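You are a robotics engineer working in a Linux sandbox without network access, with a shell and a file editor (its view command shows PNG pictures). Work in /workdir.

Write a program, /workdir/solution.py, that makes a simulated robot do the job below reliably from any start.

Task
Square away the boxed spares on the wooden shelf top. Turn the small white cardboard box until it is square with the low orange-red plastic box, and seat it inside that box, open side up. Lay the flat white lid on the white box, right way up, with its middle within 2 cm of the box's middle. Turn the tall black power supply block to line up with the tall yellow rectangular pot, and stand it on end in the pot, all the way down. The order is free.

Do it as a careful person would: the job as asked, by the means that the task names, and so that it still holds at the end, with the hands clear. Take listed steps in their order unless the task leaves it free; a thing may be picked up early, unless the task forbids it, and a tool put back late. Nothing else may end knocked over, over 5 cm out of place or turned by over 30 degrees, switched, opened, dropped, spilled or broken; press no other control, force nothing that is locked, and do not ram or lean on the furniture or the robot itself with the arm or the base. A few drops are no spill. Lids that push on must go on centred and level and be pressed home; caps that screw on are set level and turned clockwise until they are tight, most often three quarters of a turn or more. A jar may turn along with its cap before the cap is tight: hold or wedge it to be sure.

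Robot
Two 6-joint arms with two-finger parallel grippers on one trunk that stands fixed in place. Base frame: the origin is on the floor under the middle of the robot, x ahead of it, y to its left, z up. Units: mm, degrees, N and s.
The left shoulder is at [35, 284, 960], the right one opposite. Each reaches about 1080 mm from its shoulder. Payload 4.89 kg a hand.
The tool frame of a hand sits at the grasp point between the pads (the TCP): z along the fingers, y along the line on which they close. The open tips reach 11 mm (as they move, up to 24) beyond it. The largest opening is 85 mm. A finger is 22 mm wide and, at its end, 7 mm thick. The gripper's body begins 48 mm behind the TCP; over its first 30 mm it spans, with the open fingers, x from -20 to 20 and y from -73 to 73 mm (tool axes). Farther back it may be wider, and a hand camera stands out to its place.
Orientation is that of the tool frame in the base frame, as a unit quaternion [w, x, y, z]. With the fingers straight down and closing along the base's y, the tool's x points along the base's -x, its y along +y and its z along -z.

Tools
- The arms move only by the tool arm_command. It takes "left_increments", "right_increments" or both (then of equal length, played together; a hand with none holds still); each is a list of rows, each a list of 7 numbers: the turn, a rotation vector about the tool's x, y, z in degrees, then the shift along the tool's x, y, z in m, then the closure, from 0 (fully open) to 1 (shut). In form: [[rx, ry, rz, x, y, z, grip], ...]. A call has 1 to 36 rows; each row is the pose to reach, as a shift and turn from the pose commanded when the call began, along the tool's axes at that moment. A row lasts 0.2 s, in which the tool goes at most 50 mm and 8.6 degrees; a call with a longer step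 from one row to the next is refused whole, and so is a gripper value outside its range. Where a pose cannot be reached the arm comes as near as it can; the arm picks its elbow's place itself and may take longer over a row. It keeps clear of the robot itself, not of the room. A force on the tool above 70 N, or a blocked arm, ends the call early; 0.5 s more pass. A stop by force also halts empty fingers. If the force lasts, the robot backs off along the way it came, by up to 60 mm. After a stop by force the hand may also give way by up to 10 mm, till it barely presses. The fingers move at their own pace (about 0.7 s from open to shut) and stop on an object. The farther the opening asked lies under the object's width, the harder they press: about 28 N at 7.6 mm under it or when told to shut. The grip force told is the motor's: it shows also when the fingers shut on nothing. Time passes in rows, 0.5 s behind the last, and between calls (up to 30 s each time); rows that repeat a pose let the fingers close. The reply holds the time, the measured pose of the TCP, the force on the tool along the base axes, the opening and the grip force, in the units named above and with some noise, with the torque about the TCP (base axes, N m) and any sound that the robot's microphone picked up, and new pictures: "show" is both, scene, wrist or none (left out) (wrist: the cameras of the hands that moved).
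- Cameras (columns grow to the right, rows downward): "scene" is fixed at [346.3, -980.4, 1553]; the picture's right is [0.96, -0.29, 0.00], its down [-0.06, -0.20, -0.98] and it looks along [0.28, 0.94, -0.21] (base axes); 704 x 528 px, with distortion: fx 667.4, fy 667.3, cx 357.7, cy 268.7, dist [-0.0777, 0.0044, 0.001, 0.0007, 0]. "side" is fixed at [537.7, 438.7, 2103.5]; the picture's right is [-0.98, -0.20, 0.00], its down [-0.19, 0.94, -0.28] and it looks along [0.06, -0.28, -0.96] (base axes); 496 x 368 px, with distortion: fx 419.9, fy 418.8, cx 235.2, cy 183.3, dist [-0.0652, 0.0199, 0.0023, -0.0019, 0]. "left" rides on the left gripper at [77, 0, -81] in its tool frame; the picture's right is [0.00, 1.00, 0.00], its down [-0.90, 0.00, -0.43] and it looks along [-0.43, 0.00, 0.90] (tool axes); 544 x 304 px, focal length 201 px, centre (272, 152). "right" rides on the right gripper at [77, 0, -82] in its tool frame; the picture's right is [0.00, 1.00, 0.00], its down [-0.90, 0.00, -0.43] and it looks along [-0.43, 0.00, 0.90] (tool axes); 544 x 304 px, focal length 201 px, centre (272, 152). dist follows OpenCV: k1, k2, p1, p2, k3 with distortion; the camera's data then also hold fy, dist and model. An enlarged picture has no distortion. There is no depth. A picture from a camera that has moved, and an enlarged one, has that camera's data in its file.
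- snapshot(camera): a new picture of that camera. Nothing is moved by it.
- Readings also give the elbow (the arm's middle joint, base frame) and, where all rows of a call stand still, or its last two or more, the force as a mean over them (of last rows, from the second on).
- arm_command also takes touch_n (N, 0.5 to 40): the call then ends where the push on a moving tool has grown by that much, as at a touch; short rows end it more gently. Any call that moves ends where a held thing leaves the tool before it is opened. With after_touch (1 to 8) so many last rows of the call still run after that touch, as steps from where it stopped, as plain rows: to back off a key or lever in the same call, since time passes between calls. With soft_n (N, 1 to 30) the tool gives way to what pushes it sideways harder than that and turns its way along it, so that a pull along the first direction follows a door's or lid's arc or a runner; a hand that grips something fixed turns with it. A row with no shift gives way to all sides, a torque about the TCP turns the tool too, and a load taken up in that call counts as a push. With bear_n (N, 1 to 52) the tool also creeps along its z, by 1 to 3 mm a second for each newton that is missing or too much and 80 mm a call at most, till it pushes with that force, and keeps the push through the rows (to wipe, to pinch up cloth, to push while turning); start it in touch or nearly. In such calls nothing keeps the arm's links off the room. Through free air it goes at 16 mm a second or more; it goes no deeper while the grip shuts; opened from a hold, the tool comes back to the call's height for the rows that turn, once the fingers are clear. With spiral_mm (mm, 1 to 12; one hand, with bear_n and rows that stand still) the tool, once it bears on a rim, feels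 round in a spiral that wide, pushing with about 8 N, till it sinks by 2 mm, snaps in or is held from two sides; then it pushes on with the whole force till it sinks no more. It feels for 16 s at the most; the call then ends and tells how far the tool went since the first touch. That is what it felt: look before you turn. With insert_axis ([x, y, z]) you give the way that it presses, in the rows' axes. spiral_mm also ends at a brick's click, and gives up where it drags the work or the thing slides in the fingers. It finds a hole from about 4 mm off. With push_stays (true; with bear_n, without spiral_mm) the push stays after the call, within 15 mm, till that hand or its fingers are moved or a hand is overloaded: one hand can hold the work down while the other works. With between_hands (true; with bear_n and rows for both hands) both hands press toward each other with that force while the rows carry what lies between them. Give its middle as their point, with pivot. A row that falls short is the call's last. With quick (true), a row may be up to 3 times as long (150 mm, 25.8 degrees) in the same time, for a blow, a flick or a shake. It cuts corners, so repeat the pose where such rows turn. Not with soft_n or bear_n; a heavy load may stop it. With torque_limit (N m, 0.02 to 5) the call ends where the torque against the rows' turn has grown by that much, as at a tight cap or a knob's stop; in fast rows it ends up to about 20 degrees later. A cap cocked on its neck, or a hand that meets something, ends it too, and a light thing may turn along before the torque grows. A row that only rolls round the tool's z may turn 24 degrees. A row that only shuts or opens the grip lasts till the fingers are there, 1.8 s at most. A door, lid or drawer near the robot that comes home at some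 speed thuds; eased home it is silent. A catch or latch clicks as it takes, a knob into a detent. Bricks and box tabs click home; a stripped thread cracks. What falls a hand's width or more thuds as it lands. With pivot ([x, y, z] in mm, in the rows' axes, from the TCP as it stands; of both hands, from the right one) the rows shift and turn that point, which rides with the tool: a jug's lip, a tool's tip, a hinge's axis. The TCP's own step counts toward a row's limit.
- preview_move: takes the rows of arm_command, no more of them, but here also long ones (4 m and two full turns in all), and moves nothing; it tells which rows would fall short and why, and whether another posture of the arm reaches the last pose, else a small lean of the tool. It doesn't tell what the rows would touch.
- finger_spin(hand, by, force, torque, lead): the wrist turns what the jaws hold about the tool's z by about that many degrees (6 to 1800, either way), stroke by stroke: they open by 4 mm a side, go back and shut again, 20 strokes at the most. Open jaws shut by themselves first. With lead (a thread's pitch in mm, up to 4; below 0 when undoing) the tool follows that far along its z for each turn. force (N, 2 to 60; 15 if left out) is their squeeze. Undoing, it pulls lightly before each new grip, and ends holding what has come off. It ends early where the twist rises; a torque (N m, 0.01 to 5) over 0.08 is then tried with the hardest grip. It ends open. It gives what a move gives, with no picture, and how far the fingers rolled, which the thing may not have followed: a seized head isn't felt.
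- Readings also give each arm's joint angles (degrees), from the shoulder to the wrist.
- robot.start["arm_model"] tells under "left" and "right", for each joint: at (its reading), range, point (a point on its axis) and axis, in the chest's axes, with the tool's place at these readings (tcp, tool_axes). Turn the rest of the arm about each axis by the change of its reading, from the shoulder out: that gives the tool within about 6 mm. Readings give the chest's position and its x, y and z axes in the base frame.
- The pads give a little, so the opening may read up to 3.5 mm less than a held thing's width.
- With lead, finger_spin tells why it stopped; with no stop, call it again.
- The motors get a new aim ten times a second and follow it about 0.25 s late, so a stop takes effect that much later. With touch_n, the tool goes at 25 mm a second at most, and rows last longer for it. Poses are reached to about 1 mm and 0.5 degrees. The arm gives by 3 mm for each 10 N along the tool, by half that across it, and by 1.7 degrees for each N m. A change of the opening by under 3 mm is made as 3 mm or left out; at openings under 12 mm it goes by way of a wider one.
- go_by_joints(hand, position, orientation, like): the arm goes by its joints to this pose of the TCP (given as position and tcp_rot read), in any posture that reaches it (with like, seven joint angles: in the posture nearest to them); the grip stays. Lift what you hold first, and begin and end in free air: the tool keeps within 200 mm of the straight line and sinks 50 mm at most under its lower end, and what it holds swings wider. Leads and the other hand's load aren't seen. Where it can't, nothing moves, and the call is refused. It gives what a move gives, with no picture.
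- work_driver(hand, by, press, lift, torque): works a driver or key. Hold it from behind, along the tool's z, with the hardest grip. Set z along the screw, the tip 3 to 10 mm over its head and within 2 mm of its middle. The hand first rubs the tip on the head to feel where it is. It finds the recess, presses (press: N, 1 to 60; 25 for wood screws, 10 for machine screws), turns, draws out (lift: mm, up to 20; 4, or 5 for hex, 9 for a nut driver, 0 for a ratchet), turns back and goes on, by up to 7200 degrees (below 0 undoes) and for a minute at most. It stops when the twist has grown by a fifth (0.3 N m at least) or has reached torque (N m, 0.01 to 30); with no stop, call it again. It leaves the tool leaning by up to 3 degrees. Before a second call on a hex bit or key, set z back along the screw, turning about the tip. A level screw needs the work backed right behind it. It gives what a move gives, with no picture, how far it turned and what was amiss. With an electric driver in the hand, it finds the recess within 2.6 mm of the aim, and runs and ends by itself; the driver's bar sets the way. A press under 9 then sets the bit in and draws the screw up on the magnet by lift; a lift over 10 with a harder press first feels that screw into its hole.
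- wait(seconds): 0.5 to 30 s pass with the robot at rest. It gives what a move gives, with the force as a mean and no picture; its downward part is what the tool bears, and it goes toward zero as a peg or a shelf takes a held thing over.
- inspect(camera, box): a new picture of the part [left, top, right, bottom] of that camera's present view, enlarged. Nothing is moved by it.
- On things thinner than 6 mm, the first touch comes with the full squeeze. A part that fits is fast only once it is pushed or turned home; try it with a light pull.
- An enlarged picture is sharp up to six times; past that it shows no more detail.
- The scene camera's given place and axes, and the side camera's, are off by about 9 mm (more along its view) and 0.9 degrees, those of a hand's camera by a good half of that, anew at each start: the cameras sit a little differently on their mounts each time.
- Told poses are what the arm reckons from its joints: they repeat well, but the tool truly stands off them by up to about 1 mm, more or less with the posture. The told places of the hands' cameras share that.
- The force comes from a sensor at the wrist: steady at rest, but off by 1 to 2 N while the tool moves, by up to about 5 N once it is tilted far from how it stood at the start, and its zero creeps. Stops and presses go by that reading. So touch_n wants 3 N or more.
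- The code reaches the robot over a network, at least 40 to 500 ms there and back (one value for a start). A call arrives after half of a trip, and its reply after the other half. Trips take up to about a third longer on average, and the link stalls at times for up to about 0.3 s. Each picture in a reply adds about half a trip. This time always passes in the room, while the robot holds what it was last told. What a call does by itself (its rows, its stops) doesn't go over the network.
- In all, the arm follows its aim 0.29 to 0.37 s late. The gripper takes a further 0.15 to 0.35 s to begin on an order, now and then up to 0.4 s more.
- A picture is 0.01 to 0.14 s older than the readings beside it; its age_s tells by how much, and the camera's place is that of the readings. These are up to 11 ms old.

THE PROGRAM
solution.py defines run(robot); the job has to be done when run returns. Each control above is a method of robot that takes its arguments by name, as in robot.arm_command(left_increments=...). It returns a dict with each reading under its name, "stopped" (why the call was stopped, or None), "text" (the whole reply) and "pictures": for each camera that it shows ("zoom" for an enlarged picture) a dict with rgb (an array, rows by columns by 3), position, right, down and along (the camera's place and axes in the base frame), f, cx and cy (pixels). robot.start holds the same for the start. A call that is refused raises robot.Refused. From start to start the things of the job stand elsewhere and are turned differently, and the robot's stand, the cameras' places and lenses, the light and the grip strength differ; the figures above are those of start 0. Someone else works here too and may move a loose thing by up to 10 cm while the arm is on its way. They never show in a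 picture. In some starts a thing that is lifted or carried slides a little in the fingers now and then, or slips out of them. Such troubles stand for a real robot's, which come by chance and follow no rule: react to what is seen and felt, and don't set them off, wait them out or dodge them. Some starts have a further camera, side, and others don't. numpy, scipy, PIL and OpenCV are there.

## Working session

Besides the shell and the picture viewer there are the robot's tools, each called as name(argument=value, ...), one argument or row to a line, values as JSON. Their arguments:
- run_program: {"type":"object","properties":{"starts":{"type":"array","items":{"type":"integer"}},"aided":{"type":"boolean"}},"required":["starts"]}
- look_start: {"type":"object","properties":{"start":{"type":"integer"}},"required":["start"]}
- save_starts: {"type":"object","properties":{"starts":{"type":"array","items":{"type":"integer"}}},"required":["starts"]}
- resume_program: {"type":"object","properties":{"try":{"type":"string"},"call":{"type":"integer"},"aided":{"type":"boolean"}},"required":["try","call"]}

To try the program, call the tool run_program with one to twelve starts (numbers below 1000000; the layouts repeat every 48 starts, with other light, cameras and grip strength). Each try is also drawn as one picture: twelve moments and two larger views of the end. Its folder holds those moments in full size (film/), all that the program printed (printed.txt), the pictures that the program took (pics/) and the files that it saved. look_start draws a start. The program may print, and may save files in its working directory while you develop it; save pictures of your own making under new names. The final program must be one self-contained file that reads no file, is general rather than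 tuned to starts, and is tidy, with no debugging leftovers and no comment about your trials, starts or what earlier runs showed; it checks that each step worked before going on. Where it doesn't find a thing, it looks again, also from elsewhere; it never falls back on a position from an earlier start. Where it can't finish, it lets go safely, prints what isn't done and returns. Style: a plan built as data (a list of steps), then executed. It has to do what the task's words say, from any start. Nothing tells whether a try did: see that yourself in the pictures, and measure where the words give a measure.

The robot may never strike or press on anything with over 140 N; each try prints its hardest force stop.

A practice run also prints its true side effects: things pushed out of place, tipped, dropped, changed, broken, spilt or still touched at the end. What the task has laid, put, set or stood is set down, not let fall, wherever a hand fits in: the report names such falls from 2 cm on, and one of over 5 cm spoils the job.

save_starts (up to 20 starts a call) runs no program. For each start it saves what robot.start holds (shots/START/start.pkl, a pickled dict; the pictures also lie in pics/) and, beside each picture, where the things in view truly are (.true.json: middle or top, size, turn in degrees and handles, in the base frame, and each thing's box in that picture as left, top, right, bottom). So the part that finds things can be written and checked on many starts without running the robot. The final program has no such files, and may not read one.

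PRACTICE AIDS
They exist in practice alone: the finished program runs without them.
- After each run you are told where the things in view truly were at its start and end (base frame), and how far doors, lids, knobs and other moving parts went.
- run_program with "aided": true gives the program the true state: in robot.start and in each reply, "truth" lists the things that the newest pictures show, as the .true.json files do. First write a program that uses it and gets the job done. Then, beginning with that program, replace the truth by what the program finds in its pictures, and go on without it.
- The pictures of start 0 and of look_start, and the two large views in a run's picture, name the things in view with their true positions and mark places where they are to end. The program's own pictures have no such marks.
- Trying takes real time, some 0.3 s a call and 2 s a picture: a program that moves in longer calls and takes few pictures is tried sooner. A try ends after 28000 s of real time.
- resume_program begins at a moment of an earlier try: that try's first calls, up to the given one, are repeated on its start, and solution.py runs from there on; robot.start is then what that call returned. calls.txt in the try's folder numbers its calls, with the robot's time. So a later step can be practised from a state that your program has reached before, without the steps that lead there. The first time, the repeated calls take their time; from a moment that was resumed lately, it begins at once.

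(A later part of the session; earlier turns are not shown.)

```bash
cd /workdir; cat dev/src/70_eyes.py dev/src/80_job.py
```

```text
# ---------------------------------------------------------------- looking

SURVEY_WISHES = ((500, 40, 50, -20), (470, 30, 10, -70), (450, 35, -30, -80))
CLOSER_WISHES = ((340, 35, 30, -30), (340, 20, -20, -60), (320, 50, 0, 0), (420, 30, 60, -30))
WATCH_WISH = (370, 55, 30, -20)
SWEEP_BEARINGS = (0, -45, 45)
SURE_SUPPORT = 0.58
SURE_DOUBT = 2.5
LEAST_IN_VIEW = 40
LEAST_EVENNESS = 0.7
FACE_MARGIN = 0.06
RIM_AS_LID = KINDS["box"].size[2] - KINDS["lid"].size[2]
CLOSE_UP_MARGIN = 22
CONTAINERS = {"block": "pot", "box": "tray"}
NESTING = {"block": ("pot",), "pot": ("block",), "box": ("tray",), "tray": ("box",), "lid": ("tray", "box")}


def mirrored(wish, hand):
    """A viewpoint wish, given for the left hand, as it holds for either hand."""
    return np.array(wish) * ((1, 1, 1, 1) if hand == "left" else (1, 1, -1, -1))


def middle(name, frame):
    return place(frame, UP * KINDS[name].size[2] / 2)


class Eyes:
    """Takes pictures and keeps the room's things up to date."""

    def __init__(self, body):
        self.body, self.room = body, body.room
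        self.first_pictures = body.robot.start["pictures"]
        self.cameras = [camera for camera in CAMERAS if camera in self.first_pictures]
        self.mounts = {hand: inverse(body.tool(hand)) @ camera_pose(self.first_pictures[hand]) for hand in HANDS}
        self.woods = dict.fromkeys(CAMERAS, WOOD)
        self.calibration = Calibration()

    def robot_spheres(self):
        return np.vstack([self.body.spheres(hand) for hand in HANDS])

    def view(self, camera, picture):
        view = View(camera, picture, self.robot_spheres(), self.woods[camera])
        self.woods[camera] = view.wood
        self.calibration.apply([view])
        return view

    def snapshot(self, camera):
        return self.view(camera, self.body.robot.snapshot(camera=camera)["pictures"][camera])

    def close_ups(self, names, things, cameras=None):
        """From each camera that sees the things, enlarged pictures of them: one for all that lie close together."""
        views = []
        for camera in cameras or self.cameras:
            told = self.body.tool(camera) @ self.mounts[camera] if camera in HANDS else None
            lens = Lens(camera, self.first_pictures[camera], self.robot_spheres(), told)
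            self.calibration.apply([lens])
            boxes = []
            for name in names:
                if len(outline(lens, name, things)[0]) >= 10:
                    pixels = lens.project(place(things[name], outline_corners(KINDS[name])))
                    margin = CLOSE_UP_MARGIN * lens.focal / np.linalg.norm(middle(name, things[name]) - lens.frame[:3, 3])
                    boxes = joined(boxes, np.clip([pixels.min(0) - margin, pixels.max(0) + margin], 0, lens.shape), lens.shape)
            for box in boxes:
                if (np.ptp(box, axis=0) / lens.shape).max() > 0.85:
                    views.append(self.snapshot(camera))
                else:
                    reply = self.body.robot.inspect(camera=camera, box=box.round().astype(int).ravel().tolist())
                    views.append(self.view(camera, reply["pictures"]["zoom"]))
        return views

    def aim(self, hand, point, wish, others=None, screens=MAST):
        """Take an empty hand to where its camera looks at the point; False where it cannot get there."""
        body = self.body
        rest = body.rest_of_robot(hand)
        posture = viewpoint(self.room, body.arms[hand], point, rest if others is None else np.vstack([rest, others]),
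                            mirrored(wish, hand), body.joints(hand), screens)
        if posture is None:
            return False
        try:
            body.travel(hand, posture)
        except Trouble as trouble:
            print(trouble)
            return False
        return True

    def adopt(self, fit):
        self.room.things.update(fit.things)
        self.calibration = fit.calibration
        self.room.top = SHELF_HEIGHT + fit.calibration.values[24]

    def survey(self):
        """Find all things of the job and map what else stands near them."""
        room, views = self.room, []
        start_views = [self.view(camera, self.first_pictures[camera]) for camera in self.cameras]
        fixed_views = [view for view in start_views if view.camera not in HANDS]
        for hand in HANDS:
            self.body.park(hand)
        guesses = [frame[:3, 3] for _, frame in likely_poses(start_views, "tray", {}, pose((600, 0, room.top)), 800, count=1)]
        for point in guesses + [turn(UP * bearing) @ (720, 0, room.top) for bearing in SWEEP_BEARINGS]:
            for hand in HANDS:
                views += [self.snapshot(hand) for wish in SURVEY_WISHES if self.aim(hand, point + UP * 50, wish)]
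                self.body.park(hand)
            if self.spot("tray", views, point) > SURE_SUPPORT:
                break
        else:
            raise Trouble(f"cannot find the {KINDS['tray'].name}")
        centre = room.things["tray"][:3, 3]
        supports = {name: self.spot(name, views, centre) for name in ("pot", "box", "lid")}
        sure = ["tray", *(name for name, support in supports.items() if support > SURE_SUPPORT)]
        first_seen = [(name, room.things[name]) for name in sure]
        fixed_views = [view for view in fixed_views if self.align_camera(view, views, sure)]
        self.cameras = [*HANDS, *(view.camera for view in fixed_views)]
        self.spot("block", views + fixed_views, centre)

        close_ups = []
        for names, wishes in ((("lid", "box"), CLOSER_WISHES[:2]), (("block", "pot"), CLOSER_WISHES[:2])):
            names = [name for name in names if name in room.things]
            point = np.mean([middle(name, room.things[name]) for name in names] or [centre], axis=0)
            for hand in HANDS:
                for wish in wishes:
                    if self.aim(hand, point, wish):
                        views.append(self.snapshot(hand))
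                        close_ups += self.close_ups(names + ["tray"] * (wish is wishes[0]), room.things, [hand])
                self.body.park(hand)
        for name in KINDS:
            self.spot(name, views + fixed_views, centre)
        fit = fit_outlines(views + close_ups + fixed_views, room.things, dict.fromkeys(room.things, RESTING), Calibration(
            self.calibration.values, Calibration().spread))
        self.adopt(fit)
        self.find_again([name for name in KINDS if fit.support.get(name, 0) < SURE_SUPPORT])
        self.calibration.apply(views)
        room.set_clutter(clutter_heights(views, [*room.things.items(), *first_seen], room.top))
        room.note_footprints()

    def align_camera(self, view, hand_views, names):
        """Find a fixed camera's mounting error from the things that the hands' cameras have measured."""
        things = {name: self.room.things[name] for name in names}
        things = fit_outlines(hand_views, things, dict.fromkeys(names, RESTING), self.calibration).things
        fit = fit_outlines([view], things, dict.fromkeys(names, KNOWN), self.calibration, (45, 35, 25, 16, *NEAR_REACHES))
        aligned = sum(support > 0.5 for support in fit.support.values()) >= 2
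        if aligned:
            self.calibration.values[Calibration.slot(view.camera)] = fit.calibration.values[Calibration.slot(view.camera)]
            self.calibration.apply([view])
        return aligned

    def search(self, name, views, around, radius):
        """The support and the pose with which the views show the thing best, on the shelf or in or on another thing."""
        room, others = self.room, self.room.known(name)
        starts = likely_poses(views, name, others, pose((*around[:2], room.top)), radius)
        if room.shelf:
            starts.append((0.3, room.things[name]))
            if name in CONTAINERS:
                holder = KINDS[CONTAINERS[name]]
                rim = room.things[CONTAINERS[name]] @ pose(UP * holder.size[2])
                starts += likely_poses(views, name, others, rim, 80, count=2, sunk=holder.size[2] - holder.floor)
            if name == "lid":
                leaning = [option for other in ("tray", "box") for plane in rim_planes(other, room.things[other])
                           for option in likely_poses(views, name, others, plane, 130, count=1)]
                starts += sorted(leaning, key=lambda option: -option[0])[:14]
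        best = 0, 0, None
        for (score, start), loose in itertools.product(starts, (False, True) if room.shelf else (False,)):
            if loose or self.stands_level(start):
                fit = fit_outlines(views, {**others, name: start}, {name: LOOSE if loose else RESTING}, self.calibration,
                                   FAR_REACHES, room.lid_upturned)
                merit = fit.support[name] + 0.4 * score - 0.08 * loose
                if merit > best[0] and self.plausible(name, fit.things, views):
                    best = merit, fit.support[name], fit.things[name]
        return best[1:]

    def spot(self, name, views, around):
        """Put the thing where the views show it best; returns its support."""
        support, frame = self.search(name, views, around, 550)
        if frame is not None:
            self.room.things[name] = frame
        return support

    def stands_level(self, frame):
        return tilt_of(frame) < 0.5 and frame[2, 3] < self.room.top + 6

    def plausible(self, name, things, views):
        """Whether the thing can be where things has it: not within the shelf or another thing, nor a bare rim for a lid."""
        frame = things[name]
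        if place(frame, skin(name)[:, :3])[:, 2].min() < self.room.top - 6:
            return False
        for other in things.keys() - {name, *NESTING[name]}:
            if box_distance(middle(name, frame), things[other], KINDS[other].size) < 5:
                return False
        if name != "lid" or "box" not in things:
            return True
        off = inverse(things["box"] @ pose(UP * RIM_AS_LID)) @ frame
        over_opening = np.linalg.norm(off[:3, 3]) < 15 and tilt_of(off) < 10
        return not over_opening or off[2, 3] > 1.5 and evenness(views, things) > LEAST_EVENNESS

    def check(self, guesses, resting):
        """Look from where the cameras now are; the things seen at the guessed poses are refined, adopted and returned."""
        things = {**self.room.known(), **guesses}
        lidded = "box" in guesses and "lid" in things and box_distance(things["lid"][:3, 3], things["box"], KINDS["box"].size) < 5
        names = [*guesses, "lid"] if lidded and "lid" not in guesses else [*guesses]
        views = self.close_ups(names, things)
        freedoms = {name: resting if self.stands_level(things[name]) else LOOSE for name in names}
        fit = fit_outlines(views, things, freedoms, self.calibration, NEAR_REACHES, self.room.lid_upturned)
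        if "lid" in names:
            turned = fit_outlines(views, things, freedoms, self.calibration, NEAR_REACHES, not self.room.lid_upturned)
            if turned.support["lid"] > max(fit.support["lid"] + FACE_MARGIN, 0.75):
                fit, self.room.lid_upturned = turned, not self.room.lid_upturned
        seen = [name for name in names if fit.support[name] > SURE_SUPPORT and fit.doubt[name] < SURE_DOUBT
                and self.plausible(name, fit.things, views)]
        if seen == names:
            self.adopt(fit)
        self.room.things.update({name: fit.things[name] for name in seen})
        if lidded and "lid" in seen and fit.in_view["box"] < LEAST_IN_VIEW:
            seen.append("box")
        self.room.lost.difference_update(seen)
        return seen

    def confirm(self, names, resting=STEADY):
        """Check things where they are believed to be; returns those that are not seen there."""
        seen = self.check({name: self.room.things[name] for name in names}, resting)
        return [name for name in names if name not in seen]

    def locate(self, names):
        self.find_again(self.confirm(names, RESTING))

    def find_again(self, names):
        """Look for things from more and more places, keeping the hands off all that they may have been moved to."""
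        room, views, guesses = self.room, [], {}
        for name in names:
            room.things.setdefault(name, room.things["tray"])
        room.lost.update(names)
        for attempt, wish in enumerate(2 * CLOSER_WISHES):
            names = [name for name in names if name in room.lost]
            if not names:
                return
            point = middle(names[0], guesses.get(names[0], room.things[names[0]]) if attempt % 2 else room.things[names[0]])
            for hand in HANDS:
                self.aim(hand, point, np.add(wish, (25 * attempt, 0, 0, 0)), screens=self.body.rest_of_robot(hand))
            if attempt == 0 and not self.confirm(names, RESTING):
                return
            views = [view for view in views if view.camera in HANDS][-4:] + list(map(self.snapshot, self.cameras))
            for name in names:
                if name in room.lost:
                    _, guess = self.search(name, views, room.things[name][:3, 3], 200 + 50 * attempt)
                    if guess is not None:
                        guesses[name] = guess
                        self.check({name: guess}, RESTING)
        if room.lost.intersection(names):
            raise Trouble(f"cannot find the {' and the '.join(KINDS[name].name for name in names if name in room.lost)}")

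    def catch_up(self, name):
        """Look for a thing that seems to have moved, without moving the hands."""
        views = list(map(self.snapshot, self.cameras))
        support, guess = self.search(name, views, self.room.things[name][:3, 3], 160)
        if support > 0.4:
            self.check({name: guess}, RESTING)

    def follow_held(self, hand, name, in_hand, target):
        """Measure a held thing, and the target along with it.

        Returns the tool's pose in the thing's frame, and whether the target may still be where it was.
        """
        room, tool = self.room, self.body.tool(hand)
        expected = room.things[name] = tool @ inverse(in_hand)
        views = self.close_ups([name, *[target] * bool(target)], room.things)
        best = None
        for sink, swing in ((0, 0), (10, 0), (20, 0), (30, 0), (8, 8), (8, -8), (8, 16), (8, -16)):
            start = shifted(tool @ pose(rotation=turn((0, swing, 0))) @ inverse(in_hand), -sink * UP)
            freedoms = {name: pinched(tool, start), **({target: STEADY} if target else {})}
            fit = fit_outlines(views, {**room.things, name: start}, freedoms, self.calibration, NEAR_REACHES,
                               room.lid_upturned)
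            if best is None or fit.support[name] > best.support[name] + 0.04:
                best = fit
            if best.support[name] > 0.8:
                break
        target_seen = not target or best.support[target] > 0.45
        if best.support[name] > 0.5 and target_seen:
            self.adopt(best)
        else:
            room.things[name] = best.things[name] if best.support[name] > 0.5 else expected
        return inverse(room.things[name]) @ tool, target_seen or best.in_view[target] < LEAST_IN_VIEW


def joined(boxes, box, shape):
    """The picture boxes with one more, merged into the last where that costs little enlargement."""
    if boxes:
        both = np.array([np.minimum(boxes[-1][0], box[0]), np.maximum(boxes[-1][1], box[1])])
        last, new, merged = ((np.ptp(each, axis=0) / shape).max() for each in (boxes[-1], box, both))
        if merged < max(1.5 * max(last, new), 0.2):
            return boxes[:-1] + [both]
    return boxes + [box]


# ---------------------------------------------------------------- the job

@dataclass(frozen=True)
class Step:
    """Put thing in or on target, square with it. slack is how far it may end off its seat: along, across, up, tilt."""
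    text: str
    thing: str
    target: str
    slack: tuple
    after: str | None = None


PLAN = [
    Step("stand the power supply in the yellow pot", "block", "pot", slack=(14, 24, 5, 4)),
    Step("seat the white box in the orange-red box", "box", "tray", slack=(10, 14, 5, 4)),
    Step("lay the lid on the white box", "lid", "box", slack=(8, 8, 3.5, 4), after="box"),
]
ACTIONS = {
    "lift": ("approach", "grip", "lift", "carry", "lower", "release"),
    "turn over": ("approach", "grip", "lift", "turn_over", "release"),
    "swivel": ("approach", "grip", "swivel", "release"),
    "drag": ("approach", "drag", "release"),
}
YAW_SLACK = 6
ROUNDS = 3
ATTEMPTS = 8
MOST_SLIDES = 2
SQUEEZES = {"block": 9, "box": 5, "lid": 5}
LEAST_HOLDS = {"block": 21, "box": 14, "lid": 4.5}
AIM_TOLERANCES = {"block": 2.5, "box": 1.5, "lid": 0.5}
SHORTEST_LEG = 25
COMMITTED = 70


class Job:
    """Carries out the steps of the plan."""

    def __init__(self, robot):
        self.room = Room()
        self.body = Body(robot, self.room)
        self.eyes = Eyes(self.body)
        self.move = None
        self.aloft = False
        self.fallen = set()

    def is_done(self, step):
        """Look at the step's things and tell whether they stand as they should."""
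        self.eyes.locate([step.thing, step.target])
        self.room.note_footprints()
        off = inverse(seat(self.room, step.target)) @ self.room.things[step.thing]
        seated = (np.abs([*off[:3, 3], tilt_of(off)]) < step.slack).all() and abs(wrap(yaw_of(off), 180)) < YAW_SLACK
        return seated and not self.room.upturned(step.thing)

    def perform(self, step):
        """Work at a step till it is seen to be done; False where it cannot be done for now."""
        slides = 0
        for _ in range(ATTEMPTS):
            try:
                done = self.is_done(step)
                if done and step.thing not in self.fallen:
                    return True
                self.move = plan_next_move(self.room, self.body.arms, step.thing, step.target, slides < MOST_SLIDES)
                if self.move is None:
                    return done
                slides += self.move.descent is None
                for action in ACTIONS[self.move.style]:
                    getattr(self, action)()
            except Trouble as trouble:
                print(f"{step.text}: {trouble}")
                self.let_go()
        return False

    def post_watch(self):
        """Put the idle hand where its camera sees the move, clear of the working arm."""
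        move, idle = self.move, other_hand(self.move.hand)
        arm = self.body.arms[move.hand]
        tools = np.vstack([move.approach[[0, -1]], move.retreat[-1:], move.carry[::3], move.carry[-1:], move.retreat[:1]])
        swept = whole_arm(arm, arm.joints(tools))
        point = place(move.goal, UP * KINDS[move.name].size[2] * 0.7)
        self.eyes.aim(idle, point, WATCH_WISH, swept.reshape(-1, 4) + (0, 0, 0, 15), np.vstack(swept[-2:]))

    def approach(self):
        """Bring the open fingers round the thing, making sure on the way that it is still there."""
        move, body, room = self.move, self.body, self.room
        planned, upturned = room.things[move.name], room.upturned(move.name)
        body.park(other_hand(move.hand))
        body.asked_opening[move.hand] = move.opening
        body.travel(move.hand, body.arms[move.hand].joints(move.approach[0])[0])
        self.post_watch()
        for stretch in (move.approach, move.approach[-1:]):
            unseen = self.eyes.confirm([move.name])
            if unseen or apart(planned, room.things[move.name])[0] > 8 or room.upturned(move.name) != upturned:
                raise Trouble(f"the {KINDS[move.name].name} is not seen as it was")
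            body.go(move.hand, room.things[move.name] @ inverse(planned) @ stretch, pace=6, touch_n=7)

    def holds(self):
        return self.body.opening(self.move.hand) > self.body.asked_opening[self.move.hand] + 2

    def grip(self):
        move, body = self.move, self.body
        width = KINDS[move.name].size[1]
        body.set_jaws(move.hand, width - SQUEEZES[move.name] - 2 * PLUG_INSET * self.room.upturned(move.name))
        body.wait()
        if not self.holds() or move.style != "swivel" and body.opening(move.hand) > width + 6:
            raise Trouble(f"the grip on the {KINDS[move.name].name} is not right")

    def swivel(self):
        self.body.go(self.move.hand, self.move.carry, pace=8, touch_n=25)

    def drag(self):
        move, body = self.move, self.body
        body.command(move.hand, np.tile(body.tool(move.hand), (10, 1, 1)), bear_n=4)
        offset = (body.tool(move.hand) - move.carry[0])[:3, 3]
        body.follow(move.hand, [shifted(tool, offset) for tool in move.carry[1:]], pace=3, bear_n=4)

    def lift(self):
        move, body = self.move, self.body
        self.aloft = True
        frame = self.room.things[move.name]
        rise = (lifted(self.room, move.name, frame) - frame)[:3, 3]
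        body.go(move.hand, [shifted(body.tool(move.hand), rise)], pace=10)

    def turn_over(self):
        move, body = self.move, self.body
        body.go(move.hand, move.carry, pace=20)
        self.room.lid_upturned = False
        body.follow(move.hand, move.descent, pace=4, touch_n=5)

    def review(self):
        """Look at the held thing and its target, and fit the rest of the move to what is seen."""
        move, room, name = self.move, self.room, self.move.name
        if not self.holds():
            raise Trouble(f"the {KINDS[name].name} has slipped out")
        in_hand, target_stays = self.eyes.follow_held(move.hand, name, move.grasp.tool, move.target)
        self.move = replace(move, grasp=replace(move.grasp, tool=in_hand))
        if not target_stays:
            self.eyes.catch_up(move.target)
        goal = move.goal
        if move.target and hold_depth(name, in_hand) < LEAST_HOLDS[name] \
                and np.linalg.norm((room.things[name] - goal)[:2, 3]) > COMMITTED:
            raise Trouble(f"the {KINDS[name].name} has slid too far in the fingers")
        if move.target:
            goal = min(both_ends(seat(room, move.target)), key=lambda end: apart(end, move.goal)[1])
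        descent, retreat = (goal @ inverse(move.goal) @ tools @ inverse(move.grasp.tool) @ in_hand
                            for tools in (move.descent, move.retreat))
        distance, angle = apart(descent[0], move.descent[0])
        self.move = replace(self.move, goal=goal, descent=descent, retreat=retreat)
        if distance > 5 or angle > 4:
            self.replan([goal], move.target)

    def replan(self, goals, target):
        """Plan anew how to take the held thing to the first of the goals that can be reached."""
        move, body = self.move, self.body
        for parked in (False, True):
            if parked:
                body.park(other_hand(move.hand))
            for goal in goals:
                _, stretches = plan_delivery(self.room, body.arms[move.hand], body.rest_of_robot(move.hand), move.name,
                                             move.grasp, body.tool(move.hand), goal)
                if stretches:
                    carry, descent, retreat = stretches
                    self.move = replace(move, target=target, goal=goal, carry=carry, descent=descent, retreat=retreat)
                    return
        raise Trouble(f"no way to put the {KINDS[move.name].name} down as it is held")

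    def carry(self):
        """Take the held thing over its goal, in short legs wherever a slide could make it hit something."""
        for _ in range(40):
            self.review()
            move = self.move
            if not len(move.carry):
                return
            load = carried(move.carry @ inverse(move.grasp.tool), skin(move.name))
            load[..., 2] -= min(25, hold_depth(move.name, move.grasp.tool))
            tight = self.room.thing_gaps(load, [move.name]).min(axis=1) < 8
            travelled = np.linalg.norm(load[..., :2] - load[0, :, :2], axis=-1).max(axis=1)
            count = max(np.append(tight, True).argmax(), np.append(travelled > SHORTEST_LEG, True).argmax(), 1)
            self.move = replace(move, carry=move.carry[count:])
            self.body.go(move.hand, move.carry[:count], pace=20)
        raise Trouble("the way does not come to an end")

    def lower(self):
        """Line the held thing up over its goal and lower it till it rests there."""
        body, hand, name = self.body, self.move.hand, self.move.name
        for _ in range(3):
            for _ in range(4):
                distance, angle = apart(body.tool(hand), self.move.descent[0])
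                if max(distance, angle) < AIM_TOLERANCES[name]:
                    break
                body.go(hand, self.move.descent[:1], pace=10)
                self.carry()
            descent = self.move.descent
            body.follow(hand, [*descent, shifted(descent[-1], -5 * UP)], pace=4, touch_n=5)
            if not self.holds():
                raise Trouble(f"the {KINDS[name].name} has slipped out")
            in_hand = self.move.grasp.tool
            if (body.tool(hand) - descent[-1])[2, 3] > 3:
                in_hand = self.eyes.follow_held(hand, name, in_hand, self.move.target)[0]
            self.room.things[name] = body.tool(hand) @ inverse(in_hand)
            if (self.room.things[name] - self.move.goal)[2, 3] < 6:
                return
            body.go(hand, descent[:1], pace=10)
            self.carry()
        raise Trouble(f"the {KINDS[name].name} does not go all the way down")

    def release(self):
        move, body = self.move, self.body
        body.set_jaws(move.hand, move.opening)
        body.wait()
        self.aloft = False
        self.fallen.discard(move.name)
        self.room.things[move.name] = move.goal
        offset = (body.tool(move.hand) - move.retreat[0])[:3, 3]
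        body.go(move.hand, [shifted(tool, offset) for tool in move.retreat[1:]], pace=10)
        self.move = None

    def let_go(self):
        """Set down whatever is held, and draw the hand back."""
        if self.move is None:
            return
        body, room, hand, name = self.body, self.room, self.move.hand, self.move.name
        if not self.aloft:
            room.shunned.append(self.move.approach[-1])
        body.wait()
        if self.aloft and self.holds():
            try:
                self.replan(rest_spots(room, name, room.things[name])[:40], None)
                self.carry()
                self.lower()
                self.release()
                return
            except Trouble as trouble:
                print(trouble)
            if self.holds():
                body.follow(hand, [shifted(body.tool(hand), -250 * UP)], pace=4, touch_n=5)
        if self.aloft:
            below = body.tool(hand) @ inverse(self.move.grasp.tool)
            room.things[name] = upright(*below[:2, 3], room.top, yaw_of(below))
            self.fallen.add(name)
        opening = self.move.opening
        self.move, self.aloft = None, False
        body.set_jaws(hand, opening)
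        way = way_in(room, body.arms[hand], body.rest_of_robot(hand), name, body.tool(hand), opening)[1]
        body.follow(hand, [body.tool(hand) @ pose((0, 0, -50))] if way is None else way[::-1], pace=6, touch_n=10)
        body.wait(2)

    def withdraw(self):
        for hand in HANDS:
            try:
                self.body.park(hand)
            except Trouble as trouble:
                print(trouble)


def run(robot):
    job, done = Job(robot), set()
    try:
        job.eyes.survey()
        for _ in range(ROUNDS):
            for step in PLAN:
                if step.thing not in done and (step.after is None or step.after in done) and job.perform(step):
                    done.add(step.thing)
            done = {step.thing for step in PLAN if step.thing in done and job.is_done(step)}
            if len(done) == len(PLAN):
                break
    except Trouble as trouble:
        print(trouble)
    job.withdraw()
    for step in PLAN:
        if step.thing not in done:
            print(f"Not done: {step.text}.")
```

```bash
cd /workdir; cat dev/src/50_view.py dev/src/55_fit.py dev/src/57_clutter.py
```

```text
# ---------------------------------------------------------------- pictures

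CAMERAS = ("left", "right", "scene", "side")
WOOD = np.array([190.0, 135.0, 80.0])


def wood_colour(rgb):
    """The usual colour of the wood in a picture, or None where it shows too little of it."""
    red, green, blue = rgb[::3, ::3].reshape(-1, 3).T + 3
    hue = (green - 0.62 * blue) / red
    wooden = (red > 90) & (blue > 0.3 * red) & (blue < 0.6 * red) & (hue > 0.4) & (hue < 0.52)
    return np.median([red[wooden], green[wooden], blue[wooden]], axis=1) if wooden.mean() > 0.08 else None


def colour_match(rgb, colour):
    """How well each pixel matches a colour of the job, from 0 to 1."""
    red, green, blue = np.moveaxis(rgb + 3, -1, 0)
    hue, paleness = (green - 0.62 * blue) / red, blue / red
    if colour == "red":
        return soft(hue, 0.39, 0.34) * soft(paleness, 0.6, 0.5) * soft(red, 28, 42)
    if colour == "yellow":
        return soft(paleness, 0.32, 0.24) * soft(hue, 0.37, 0.42) * soft(red, 35, 55)
    if colour == "white":
        return soft(paleness, 0.5, 0.6) * soft(red, 55, 80) * soft(hue, 0.27, 0.33) * soft(hue, 0.53, 0.48)
    dark = np.maximum(soft(red, 70, 48), soft(red, 165, 110) * soft(paleness, 0.55, 0.65))
    return dark * soft(hue, 0.6, 0.52) * soft(paleness, 0.12, 0.22)


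def camera_pose(picture):
    axes = np.c_[picture["right"], picture["down"], picture["along"]]
    return pose(picture["position"], Rotation.from_matrix(axes).as_matrix())


class Lens:
    """Where a camera stands and what it can see, with the robot's spheres as they stand at that moment."""

    def __init__(self, camera, picture, spheres, told=None):
        self.camera = camera
        self.told = self.frame = camera_pose(picture) if told is None else told
        self.focal = np.array([picture["f"], picture.get("fy", picture["f"])])
        self.centre = np.array([picture["cx"], picture["cy"]]) - 0.5
        self.distortion = picture.get("dist", np.zeros(5))
        self.shape = np.array(picture["rgb"].shape[1::-1])
        self.uncovered = self._uncovered(spheres)

    def correct(self, error):
        """Apply the camera's mounting error: a shift and a turn in its own axes."""
        self.frame = self.told @ pose(error[:3], turn(error[3:]))

    def pixels(self, local):
        """Pixels of points given in the camera's axes; NaN behind or far beside it."""
        depth = np.where(local[..., 2] > 15, local[..., 2], np.nan)
        x, y = local[..., 0] / depth, local[..., 1] / depth
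        if np.any(self.distortion):
            k1, k2, p1, p2, k3 = self.distortion
            square = np.where(x * x + y * y < 1.5, x * x + y * y, np.nan)
            radial = 1 + square * (k1 + square * (k2 + square * k3))
            x, y = (x * radial + 2 * p1 * x * y + p2 * (square + 2 * x * x),
                    y * radial + 2 * p2 * x * y + p1 * (square + 2 * y * y))
        return np.stack([x, y], axis=-1) * self.focal + self.centre

    def project(self, points):
        return self.pixels((points - self.frame[:3, 3]) @ self.frame[:3, :3])

    def inside(self, pixels, border=0):
        return ((pixels >= border) & (pixels <= self.shape - 1 - border)).all(axis=-1)

    def sample(self, image, pixels):
        """The image at pixels (rows, columns, 2); zero outside it."""
        return cv2.remap(image, np.nan_to_num(pixels, nan=-99).astype(np.float32), None, cv2.INTER_LINEAR)

    def _uncovered(self, spheres):
        """1 where no part of the robot lies in the picture."""
        rows, columns = np.mgrid[0:self.shape[1]:4, 0:self.shape[0]:4]
        rays = np.dstack([(np.dstack([columns, rows]) + 1.5 - self.centre) / self.focal, np.ones(rows.shape)])
        rays /= np.linalg.norm(rays, axis=-1, keepdims=True)
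        centres = (spheres[:, :3] - self.told[:3, 3]) @ self.told[:3, :3]
        distances, radii = np.linalg.norm(centres, axis=1), spheres[:, 3] + 2
        keep = distances > radii + 25
        cosines = np.sqrt(1 - (radii[keep] / distances[keep]) ** 2)
        free = (rays @ (centres[keep] / distances[keep, None]).T < cosines).all(axis=-1)
        return cv2.resize(free.astype(np.float32), None, fx=4, fy=4)[:self.shape[1], :self.shape[0]]


class View(Lens):
    """A picture, with its colours balanced on the wood, and the lens that took it."""

    def __init__(self, camera, picture, spheres, last_wood=WOOD):
        super().__init__(camera, picture, spheres)
        self.rgb = cv2.GaussianBlur(picture["rgb"].astype(np.float32), (0, 0), 0.7)
        wood = wood_colour(self.rgb)
        self.wood = last_wood if wood is None else wood
        self.rgb *= WOOD / self.wood


# ---------------------------------------------------------------- fitting outlines

RESTING = np.diag([20, 20, 0.15, 0.1, 0.1, 15]) ** 2
STEADY = np.diag([2, 2, 0.15, 0.1, 0.1, 1.5]) ** 2
KNOWN = np.diag([0.8, 0.8, 0.15, 0.1, 0.1, 0.4]) ** 2
LOOSE = np.diag([12, 12, 10, 10, 10, 10]) ** 2
NEAR_REACHES = (8, 5, 3.5, 2.5, 2.5)
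FAR_REACHES = (14, 9, 6, 4, 2.5, 2.5)
FOOT_HEIGHT = 10
VIEW_JITTER = (0.5, 0.5, 0.5, 0.05, 0.05, 0.05)
CONTRASTS = {"red": np.array([0.9, -2, 1.24]), "yellow": np.array([0, 0.59, -1]), "white": np.array([-0.42, 0, 1])}


def pinched(tool, frame):
    """The freedom of a thing at frame that can slide and swing between the pads."""
    effect = block_diag(tool[:3, :3], tool[:3, :3])
    effect[:3, 3:] = np.radians(np.cross(tool[:3, :3].T, frame[:3, 3] - tool[:3, 3])).T
    return effect @ np.diag([6, 0.6, 6, 0.4, 5, 0.4]) ** 2 @ effect.T


@functools.cache
def outline_corners(kind):
    """The corner points of a thing's convex hull, in its own frame."""
    angles = np.radians([0, 30, 60, 90])
    arc = np.c_[np.cos(angles), np.sin(angles)] if kind.corner else np.ones((1, 2))
    return np.array([(*(signs * (np.array(kind.size[:2]) / 2 - 0.3 - kind.corner + (kind.corner - inset) * along)),
                      height)
                     for height, inset in kind.levels for signs in np.array([(1, 1), (1, -1), (-1, 1), (-1, -1)])
                     for along in arc])


def behind_box(eye, points, frame, size, margin=0.0):
    """Which points a box that stands on frame hides from the eye."""
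    half = np.asarray(size) / 2
    start = (eye - frame[:3, 3]) @ frame[:3, :3] - UP * half
    rays = (points - eye) @ frame[:3, :3] + 1e-9
    a, b = (-half - margin - start) / rays, (half + margin - start) / rays
    near, far = np.minimum(a, b).max(axis=-1), np.maximum(a, b).min(axis=-1)
    return (near < far) & (near < 1) & (far > 0)


def outline(view, name, things, lid_upturned=False):
    """Points on the visible outline of a thing in a view: in its own frame, as pixels, and their outward normals."""
    corners = outline_corners(UPTURNED_LID if name == "lid" and lid_upturned else KINDS[name])
    pixels = view.project(place(things[name], corners))
    ahead = np.isfinite(pixels[:, 0])
    points, normals = [np.zeros((0, 3))], [np.zeros((0, 2))]
    if ahead.all():
        hull = cv2.convexHull(pixels.astype(np.float32), returnPoints=False)[:, 0]
        for a, b in zip(hull, np.roll(hull, 1)):
            along = pixels[b] - pixels[a]
            count = int(min(np.linalg.norm(corners[b] - corners[a]) / 5, np.linalg.norm(along) / 2))
            if count >= 2:
                normal = np.array([along[1], -along[0]]) / np.linalg.norm(along)
                points.append(np.linspace(corners[a], corners[b], count + 2)[1:-1])
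                normals.append(np.tile(normal * np.sign(normal @ (pixels[a] - pixels.mean(axis=0))), (count, 1)))
    points, normals = np.vstack(points), np.vstack(normals)
    world = place(things[name], points)
    pixels = view.project(world)
    seen = view.inside(pixels, 4)
    if seen.any():
        seen &= view.sample(view.uncovered, pixels[None])[0] > 0.9
    for other, frame in things.items():
        if other != name:
            seen &= ~behind_box(view.frame[:3, 3], world, frame, KINDS[other].size, 0.8)
    return points[seen], pixels[seen], normals[seen]


def find_edges(view, colour, pixels, normals, reach):
    """Where the colour ends along each normal, in pixels from the given point, and how plainly (0 to 1)."""
    span = int(np.ceil(reach.max())) + 8
    offsets = np.arange(-span, span + 1)
    lines = pixels[:, None] + offsets[:, None] * normals[:, None]
    sideways = normals[:, None, ::-1] * (1, -1)
    rgb = np.mean([view.sample(view.rgb, lines + step * sideways) for step in (-1.5, 0, 1.5)], axis=0)
    share = colour_match(rgb, colour) * view.inside(lines)
    slopes = np.gradient(rgb, axis=1)
    change = -slopes @ CONTRASTS[colour] if colour in CONTRASTS else 0.25 * np.linalg.norm(slopes, axis=-1)
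    within = np.max([np.roll(share, shift, axis=1) for shift in (1, 2, 3, 4, 6)], axis=0)
    beyond = np.mean([np.roll(share, -shift, axis=1) for shift in (2, 3, 4)], axis=0)
    if colour == "black":  # Seen at a slant, the glossy faces are only a darker mirror of the room.
        brightness = rgb.sum(axis=-1) + 10
        within = np.maximum(within, 0.6 * soft(np.roll(brightness, 3, axis=1) / np.roll(brightness, -3, axis=1), 0.96, 0.8))
    peak = (change >= np.roll(change, 1, axis=1)) & (change > np.roll(change, -1, axis=1))
    plainness = peak * view.inside(lines, 2) * within * (1 - 0.7 * beyond) * change / (abs(change) + 2.5) * (change > 0.6)
    nearness = (np.abs(offsets) <= reach[:, None] + 0.5) / (1 + 0.5 * (offsets / reach[:, None]) ** 2)
    rows, best = np.arange(len(pixels)), np.clip((plainness * nearness).argmax(axis=1), 1, 2 * span - 1)
    before, at, after = (change[rows, best + step] for step in (-1, 0, 1))
    finer = np.clip((before - after) / np.minimum(2 * (before - 2 * at + after), -1e-9), -0.5, 0.5)
    return offsets[best] + finer, plainness[rows, best] * (nearness[rows, best] > 0)


@dataclass
class Calibration:
    """The cameras' mounting errors (six numbers each) and, last, the shelf top's offset from its nominal height."""
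    values: np.ndarray = field(default_factory=lambda: np.zeros(25))
    spread: np.ndarray = field(default_factory=lambda: np.diag(
        np.r_[[3.5] * 3, [0.4] * 3, [3.5] * 3, [0.4] * 3, [9] * 3, [0.8] * 3, [9] * 3, [0.8] * 3, 2.0] ** 2))

    @staticmethod
    def slot(camera):
        return 6 * CAMERAS.index(camera) + np.arange(6)

    def apply(self, views):
        for view in views:
            view.correct(self.values[self.slot(view.camera)])


@dataclass
class Fit:
    things: dict
    calibration: Calibration
    support: dict
    in_view: dict
    doubt: dict


def support_of(tally):
    """The share of outline points on an edge, from each camera's (hits, points); one camera may be blocked."""
    hits, points = tally.sum(axis=0)
    return max(hits / (points + 10), ((hits - tally[:, 0]) / (points - tally[:, 1] + 25)).max() - 0.05)


def fit_outlines(views, things, freedoms, calibration, reaches=FAR_REACHES, lid_upturned=False):
    """Adjust the things named in freedoms, and the calibration, till the outlines lie on the pictures' edges.

    freedoms gives, for each such thing, the covariance of its pose (shifts, then turns, along the base axes).
    reaches tells how far edges are looked for in each round. The result holds, for each thing, the share of its
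    outline that lies on an edge (support), the number of outline points in view and the doubt left about its place.
    """
    names = list(freedoms)
    thing_slots = {name: 25 + 6 * index + np.arange(6) for index, name in enumerate(names)}
    view_slots = 25 + 6 * len(names) + np.arange((6 + len(names)) * len(views)).reshape(-1, 6 + len(names))
    sigmas = np.tile([*VIEW_JITTER] + [0.5] * len(names), len(views))
    prior = block_diag(*map(np.linalg.inv, (calibration.spread, *freedoms.values())), np.diag(sigmas ** -2.0))
    state = np.zeros(len(prior))

    def posed():
        for view, slots in zip(views, view_slots):
            slot = calibration.slot(view.camera)
            view.correct(calibration.values[slot] + state[slot] + state[slots[:6]] * (view.camera in HANDS))
        return {**things, **{name: pose(things[name][:3, 3] + state[slots[:3]] + UP * state[24],
                                        turn(state[slots[3:]]) @ things[name][:3, :3])
                             for name, slots in thing_slots.items()}}

    for reach in reaches:
        now, edges = posed(), []
        for (view, slots), name in itertools.product(zip(views, view_slots), names):
            points, pixels, normals = outline(view, name, now, lid_upturned)
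            if len(points):
                scale = view.focal[0] / ((place(now[name], points) - view.frame[:3, 3]) @ view.frame[:3, 2])
                offsets, plainness = find_edges(view, KINDS[name].colour, pixels, normals, np.maximum(reach * scale, 2))
                own = slots[[*range(6), 6 + names.index(name)]]
                edges.append((view, own, name, points, pixels + offsets[:, None] * normals, normals, scale, plainness))
        for _ in range(3):
            now, matrix, vector = posed(), prior.copy(), -prior @ state
            tallies = {name: np.zeros((len(CAMERAS), 2)) for name in names}
            for view, slots, name, points, found, normals, scale, plainness in edges:
                world = place(now[name], points)
                local = (world - view.frame[:3, 3]) @ view.frame[:3, :3]
                misses = np.nan_to_num(dot(found - view.pixels(local), normals) - state[slots[6]], nan=99)
                slope = np.c_[normals, -dot(normals, local[:, :2]) / local[:, 2]] * scale[:, None]
                pull = slope @ view.frame[:3, :3].T
                by_camera = -np.c_[slope, np.radians(np.cross(local, slope))]
                jacobian = np.c_[by_camera, by_camera * (view.camera in HANDS), np.ones(len(points)),
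                                 pull, np.radians(np.cross(world - now[name][:3, 3], pull)), pull[:, 2]]
                noise = np.hypot(0.4, 0.4 * scale) * np.where(points[:, 2] < FOOT_HEIGHT, 2.5, 1)
                tolerance = np.hypot(1.2 * noise, 0.25 * reach * scale)
                weights = plainness / (1 + (misses / tolerance) ** 2) ** 2 / (2 * noise) ** 2
                index = np.r_[calibration.slot(view.camera), slots, thing_slots[name], 24]
                matrix[np.ix_(index, index)] += jacobian.T @ (weights[:, None] * jacobian)
                vector[index] += jacobian.T @ (weights * misses)
                hits = soft(plainness, 0.05, 0.3) * (np.abs(misses) < np.hypot(1.0, 1.5 * scale))
                tallies[name][CAMERAS.index(view.camera)] += hits.sum(), len(hits)
            state += np.linalg.solve(matrix, vector)
    spread, now = np.linalg.inv(matrix), posed()
    drift = np.diag(np.r_[np.tile([0.1, 0.1, 0.1, 0.015, 0.015, 0.015], 4), 0.05] ** 2)
    calibration.apply(views)
    return Fit(now, Calibration(calibration.values + state[:25], spread[:25, :25] + drift),
               {name: support_of(tallies[name]) for name in names}, {name: tallies[name][:, 1].sum() for name in names},
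               {name: np.sqrt(np.diag(spread)[slots[:3]].sum()) for name, slots in thing_slots.items()})


# ---------------------------------------------------------------- searching

SEARCH_STEP = 5.0


def likely_poses(views, name, others, plane, radius, count=4, sunk=0):
    """The (score, pose) pairs that best explain the thing's colour in all views, with the thing standing on a plane.

    The search goes round the plane's origin. With sunk, the thing reaches that far below the plane, out of sight.
    """
    size = np.subtract(KINDS[name].size, UP * sunk)
    steps = np.arange(-radius, radius + 1, SEARCH_STEP)
    ground = np.dstack([*np.meshgrid(steps, steps, indexing="ij"), np.zeros((len(steps),) * 2)])
    layers = []
    for share in (0.2, 0.55, 0.9) if size[2] > 20 else (1,):
        points = place(plane, ground + UP * share * size[2])
        total, weight = np.zeros(ground.shape[:2]), np.full(ground.shape[:2], 0.4)
        for view in views:
            pixels = view.project(points)
            seen = view.sample(view.uncovered, pixels)
            for other, frame in others.items():
                seen = seen * ~behind_box(view.frame[:3, 3], points, frame, KINDS[other].size)
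            total += seen * colour_match(view.sample(view.rgb, pixels), KINDS[name].colour)
            weight += seen
        layers.append((total / weight) ** 2)
    solid = np.mean(layers, axis=0).astype(np.float32)
    x, y = np.mgrid[-22:23, -22:23] * SEARCH_STEP
    yaws, scores = np.arange(0, 180, 7.5), []
    for yaw in np.radians(yaws):
        excess = np.maximum(abs(x * np.cos(yaw) + y * np.sin(yaw)) - size[0] / 2,
                            abs(y * np.cos(yaw) - x * np.sin(yaw)) - size[1] / 2)
        inner = soft(excess, 2.5, -2.5)
        ring = (1 - inner) * soft(excess, 24, 18)
        scores.append(cv2.filter2D(solid, -1, inner / inner.sum() - ring / ring.sum(), borderType=cv2.BORDER_CONSTANT))
    scores, found = np.array(scores), []
    for _ in range(count):
        turned, row, column = np.unravel_index(scores.argmax(), scores.shape)
        if scores[turned, row, column] < 0.08:
            break
        found.append((scores[turned, row, column], plane @ upright(*ground[row, column, :2], -sunk, yaws[turned])))
        near = np.linalg.norm(ground - ground[row, column], axis=-1) < 40
        scores[(abs(wrap(yaws - yaws[turned], 180)) < 40)[:, None, None] & near] = 0
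    return found


def rim_planes(name, frame):
    """The planes in which a flat thing may lie that rests on this thing's rim: level, or leaning over an edge."""
    half = np.array(KINDS[name].size) * (0.5, 0.5, 1)
    yield frame @ pose(UP * half)
    for side, lean in itertools.product(range(4), (-20, 15, 30, 45, 60, 75)):
        yield frame @ pose(rotation=turn(UP * 90 * side)) @ pose((half[side % 2], 0, half[2]), turn((0, lean, 0)))


def evenness(views, things):
    """How evenly bright the lid's top looks, from 0 to 1; this tells it from the opening of its box."""
    points = place(things["lid"], [(x, y, KINDS["lid"].size[2]) for x in np.linspace(-44, 44, 9) for y in (-21, -7, 7, 21)])
    ratios = [1.0]
    for view in views:
        pixels, sight = view.project(points), view.frame[:3, 3] - points.mean(axis=0)
        seen = view.sample(view.uncovered, pixels[None])[0] > 0.9
        for other in things.keys() - {"lid", "box"}:
            seen &= ~behind_box(view.frame[:3, 3], points, things[other], KINDS[other].size)
        if seen.sum() > 20 and sight @ things["lid"][:3, 2] > 0.35 * np.linalg.norm(sight):
            ratios.append(np.divide(*np.percentile(view.sample(view.rgb, pixels[None])[0, seen, 2] + 10, (15, 85))))
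    return np.median(ratios[1:] or ratios)


def clutter_heights(views, things, top):
    """A grid of the heights of what stands on the shelf besides the (name, pose) things, from edges the views agree on."""
    shape = np.array(GRID_SHAPE) * 2
    ground = np.dstack([*((np.indices(shape) - 0.5) * CELL / 2 + GRID_ORIGIN[:, None, None]), np.full(shape, top)])
    from_things = np.min([box_distance(ground + UP, frame, KINDS[name].size) for name, frame in things], axis=0)
    window = ndimage.find_objects((from_things < 380).astype(int))[0]
    ground, from_things = ground[window], from_things[window]
    images = [np.log(view.rgb + 25) for view in views]
    levels = np.arange(0, 430, 7.0)
    agreement = np.array([edge_agreement(views, images, ground + UP * level) for level in levels], np.float32)
    solid = (agreement > 0.27) & (agreement >= ndimage.maximum_filter(agreement, (9, 3, 3)) - 0.04)
    solid &= (from_things > 12) & (levels > 25)[:, None, None]
    level, row, column = np.nonzero(solid)
    points = ground[row, column] + np.outer(levels[level], UP)
    solid[level, row, column] = np.min([box_distance(points, frame, KINDS[name].size)
                                        for name, frame in things], axis=0) > 22
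    labels, _ = ndimage.label(ndimage.maximum_filter(solid, 3))
    solid &= (np.bincount(labels[solid], minlength=labels.max() + 1) >= 14)[labels]
    heights = np.zeros(shape)
    heights[window] = (solid * (levels[:, None, None] + 4)).max(axis=0)
    return heights.reshape(GRID_SHAPE[0], 2, GRID_SHAPE[1], 2).max(axis=(1, 3))


def edge_agreement(views, images, points):
    """How well the views' patterns correlate on a level grid of points."""
    patterns, count = [], 0
    for view, image in zip(views, images):
        pixels = view.project(points)
        patch = view.sample(image, pixels)
        patch = patch - cv2.blur(patch, (5, 5))
        seen = cv2.erode(view.sample(view.uncovered, pixels), np.ones((7, 7))) > 0.9
        patterns.append(patch * (seen / np.sqrt(cv2.blur(dot(patch, patch), (5, 5)) + 0.003))[..., None])
        count = count + seen
    total = np.sum(patterns, axis=0)
    shared = cv2.blur(dot(total, total) - sum(dot(pattern, pattern) for pattern in patterns), (5, 5))
    return shared / (count * (count - 1) + 4) * (count >= 4)
```

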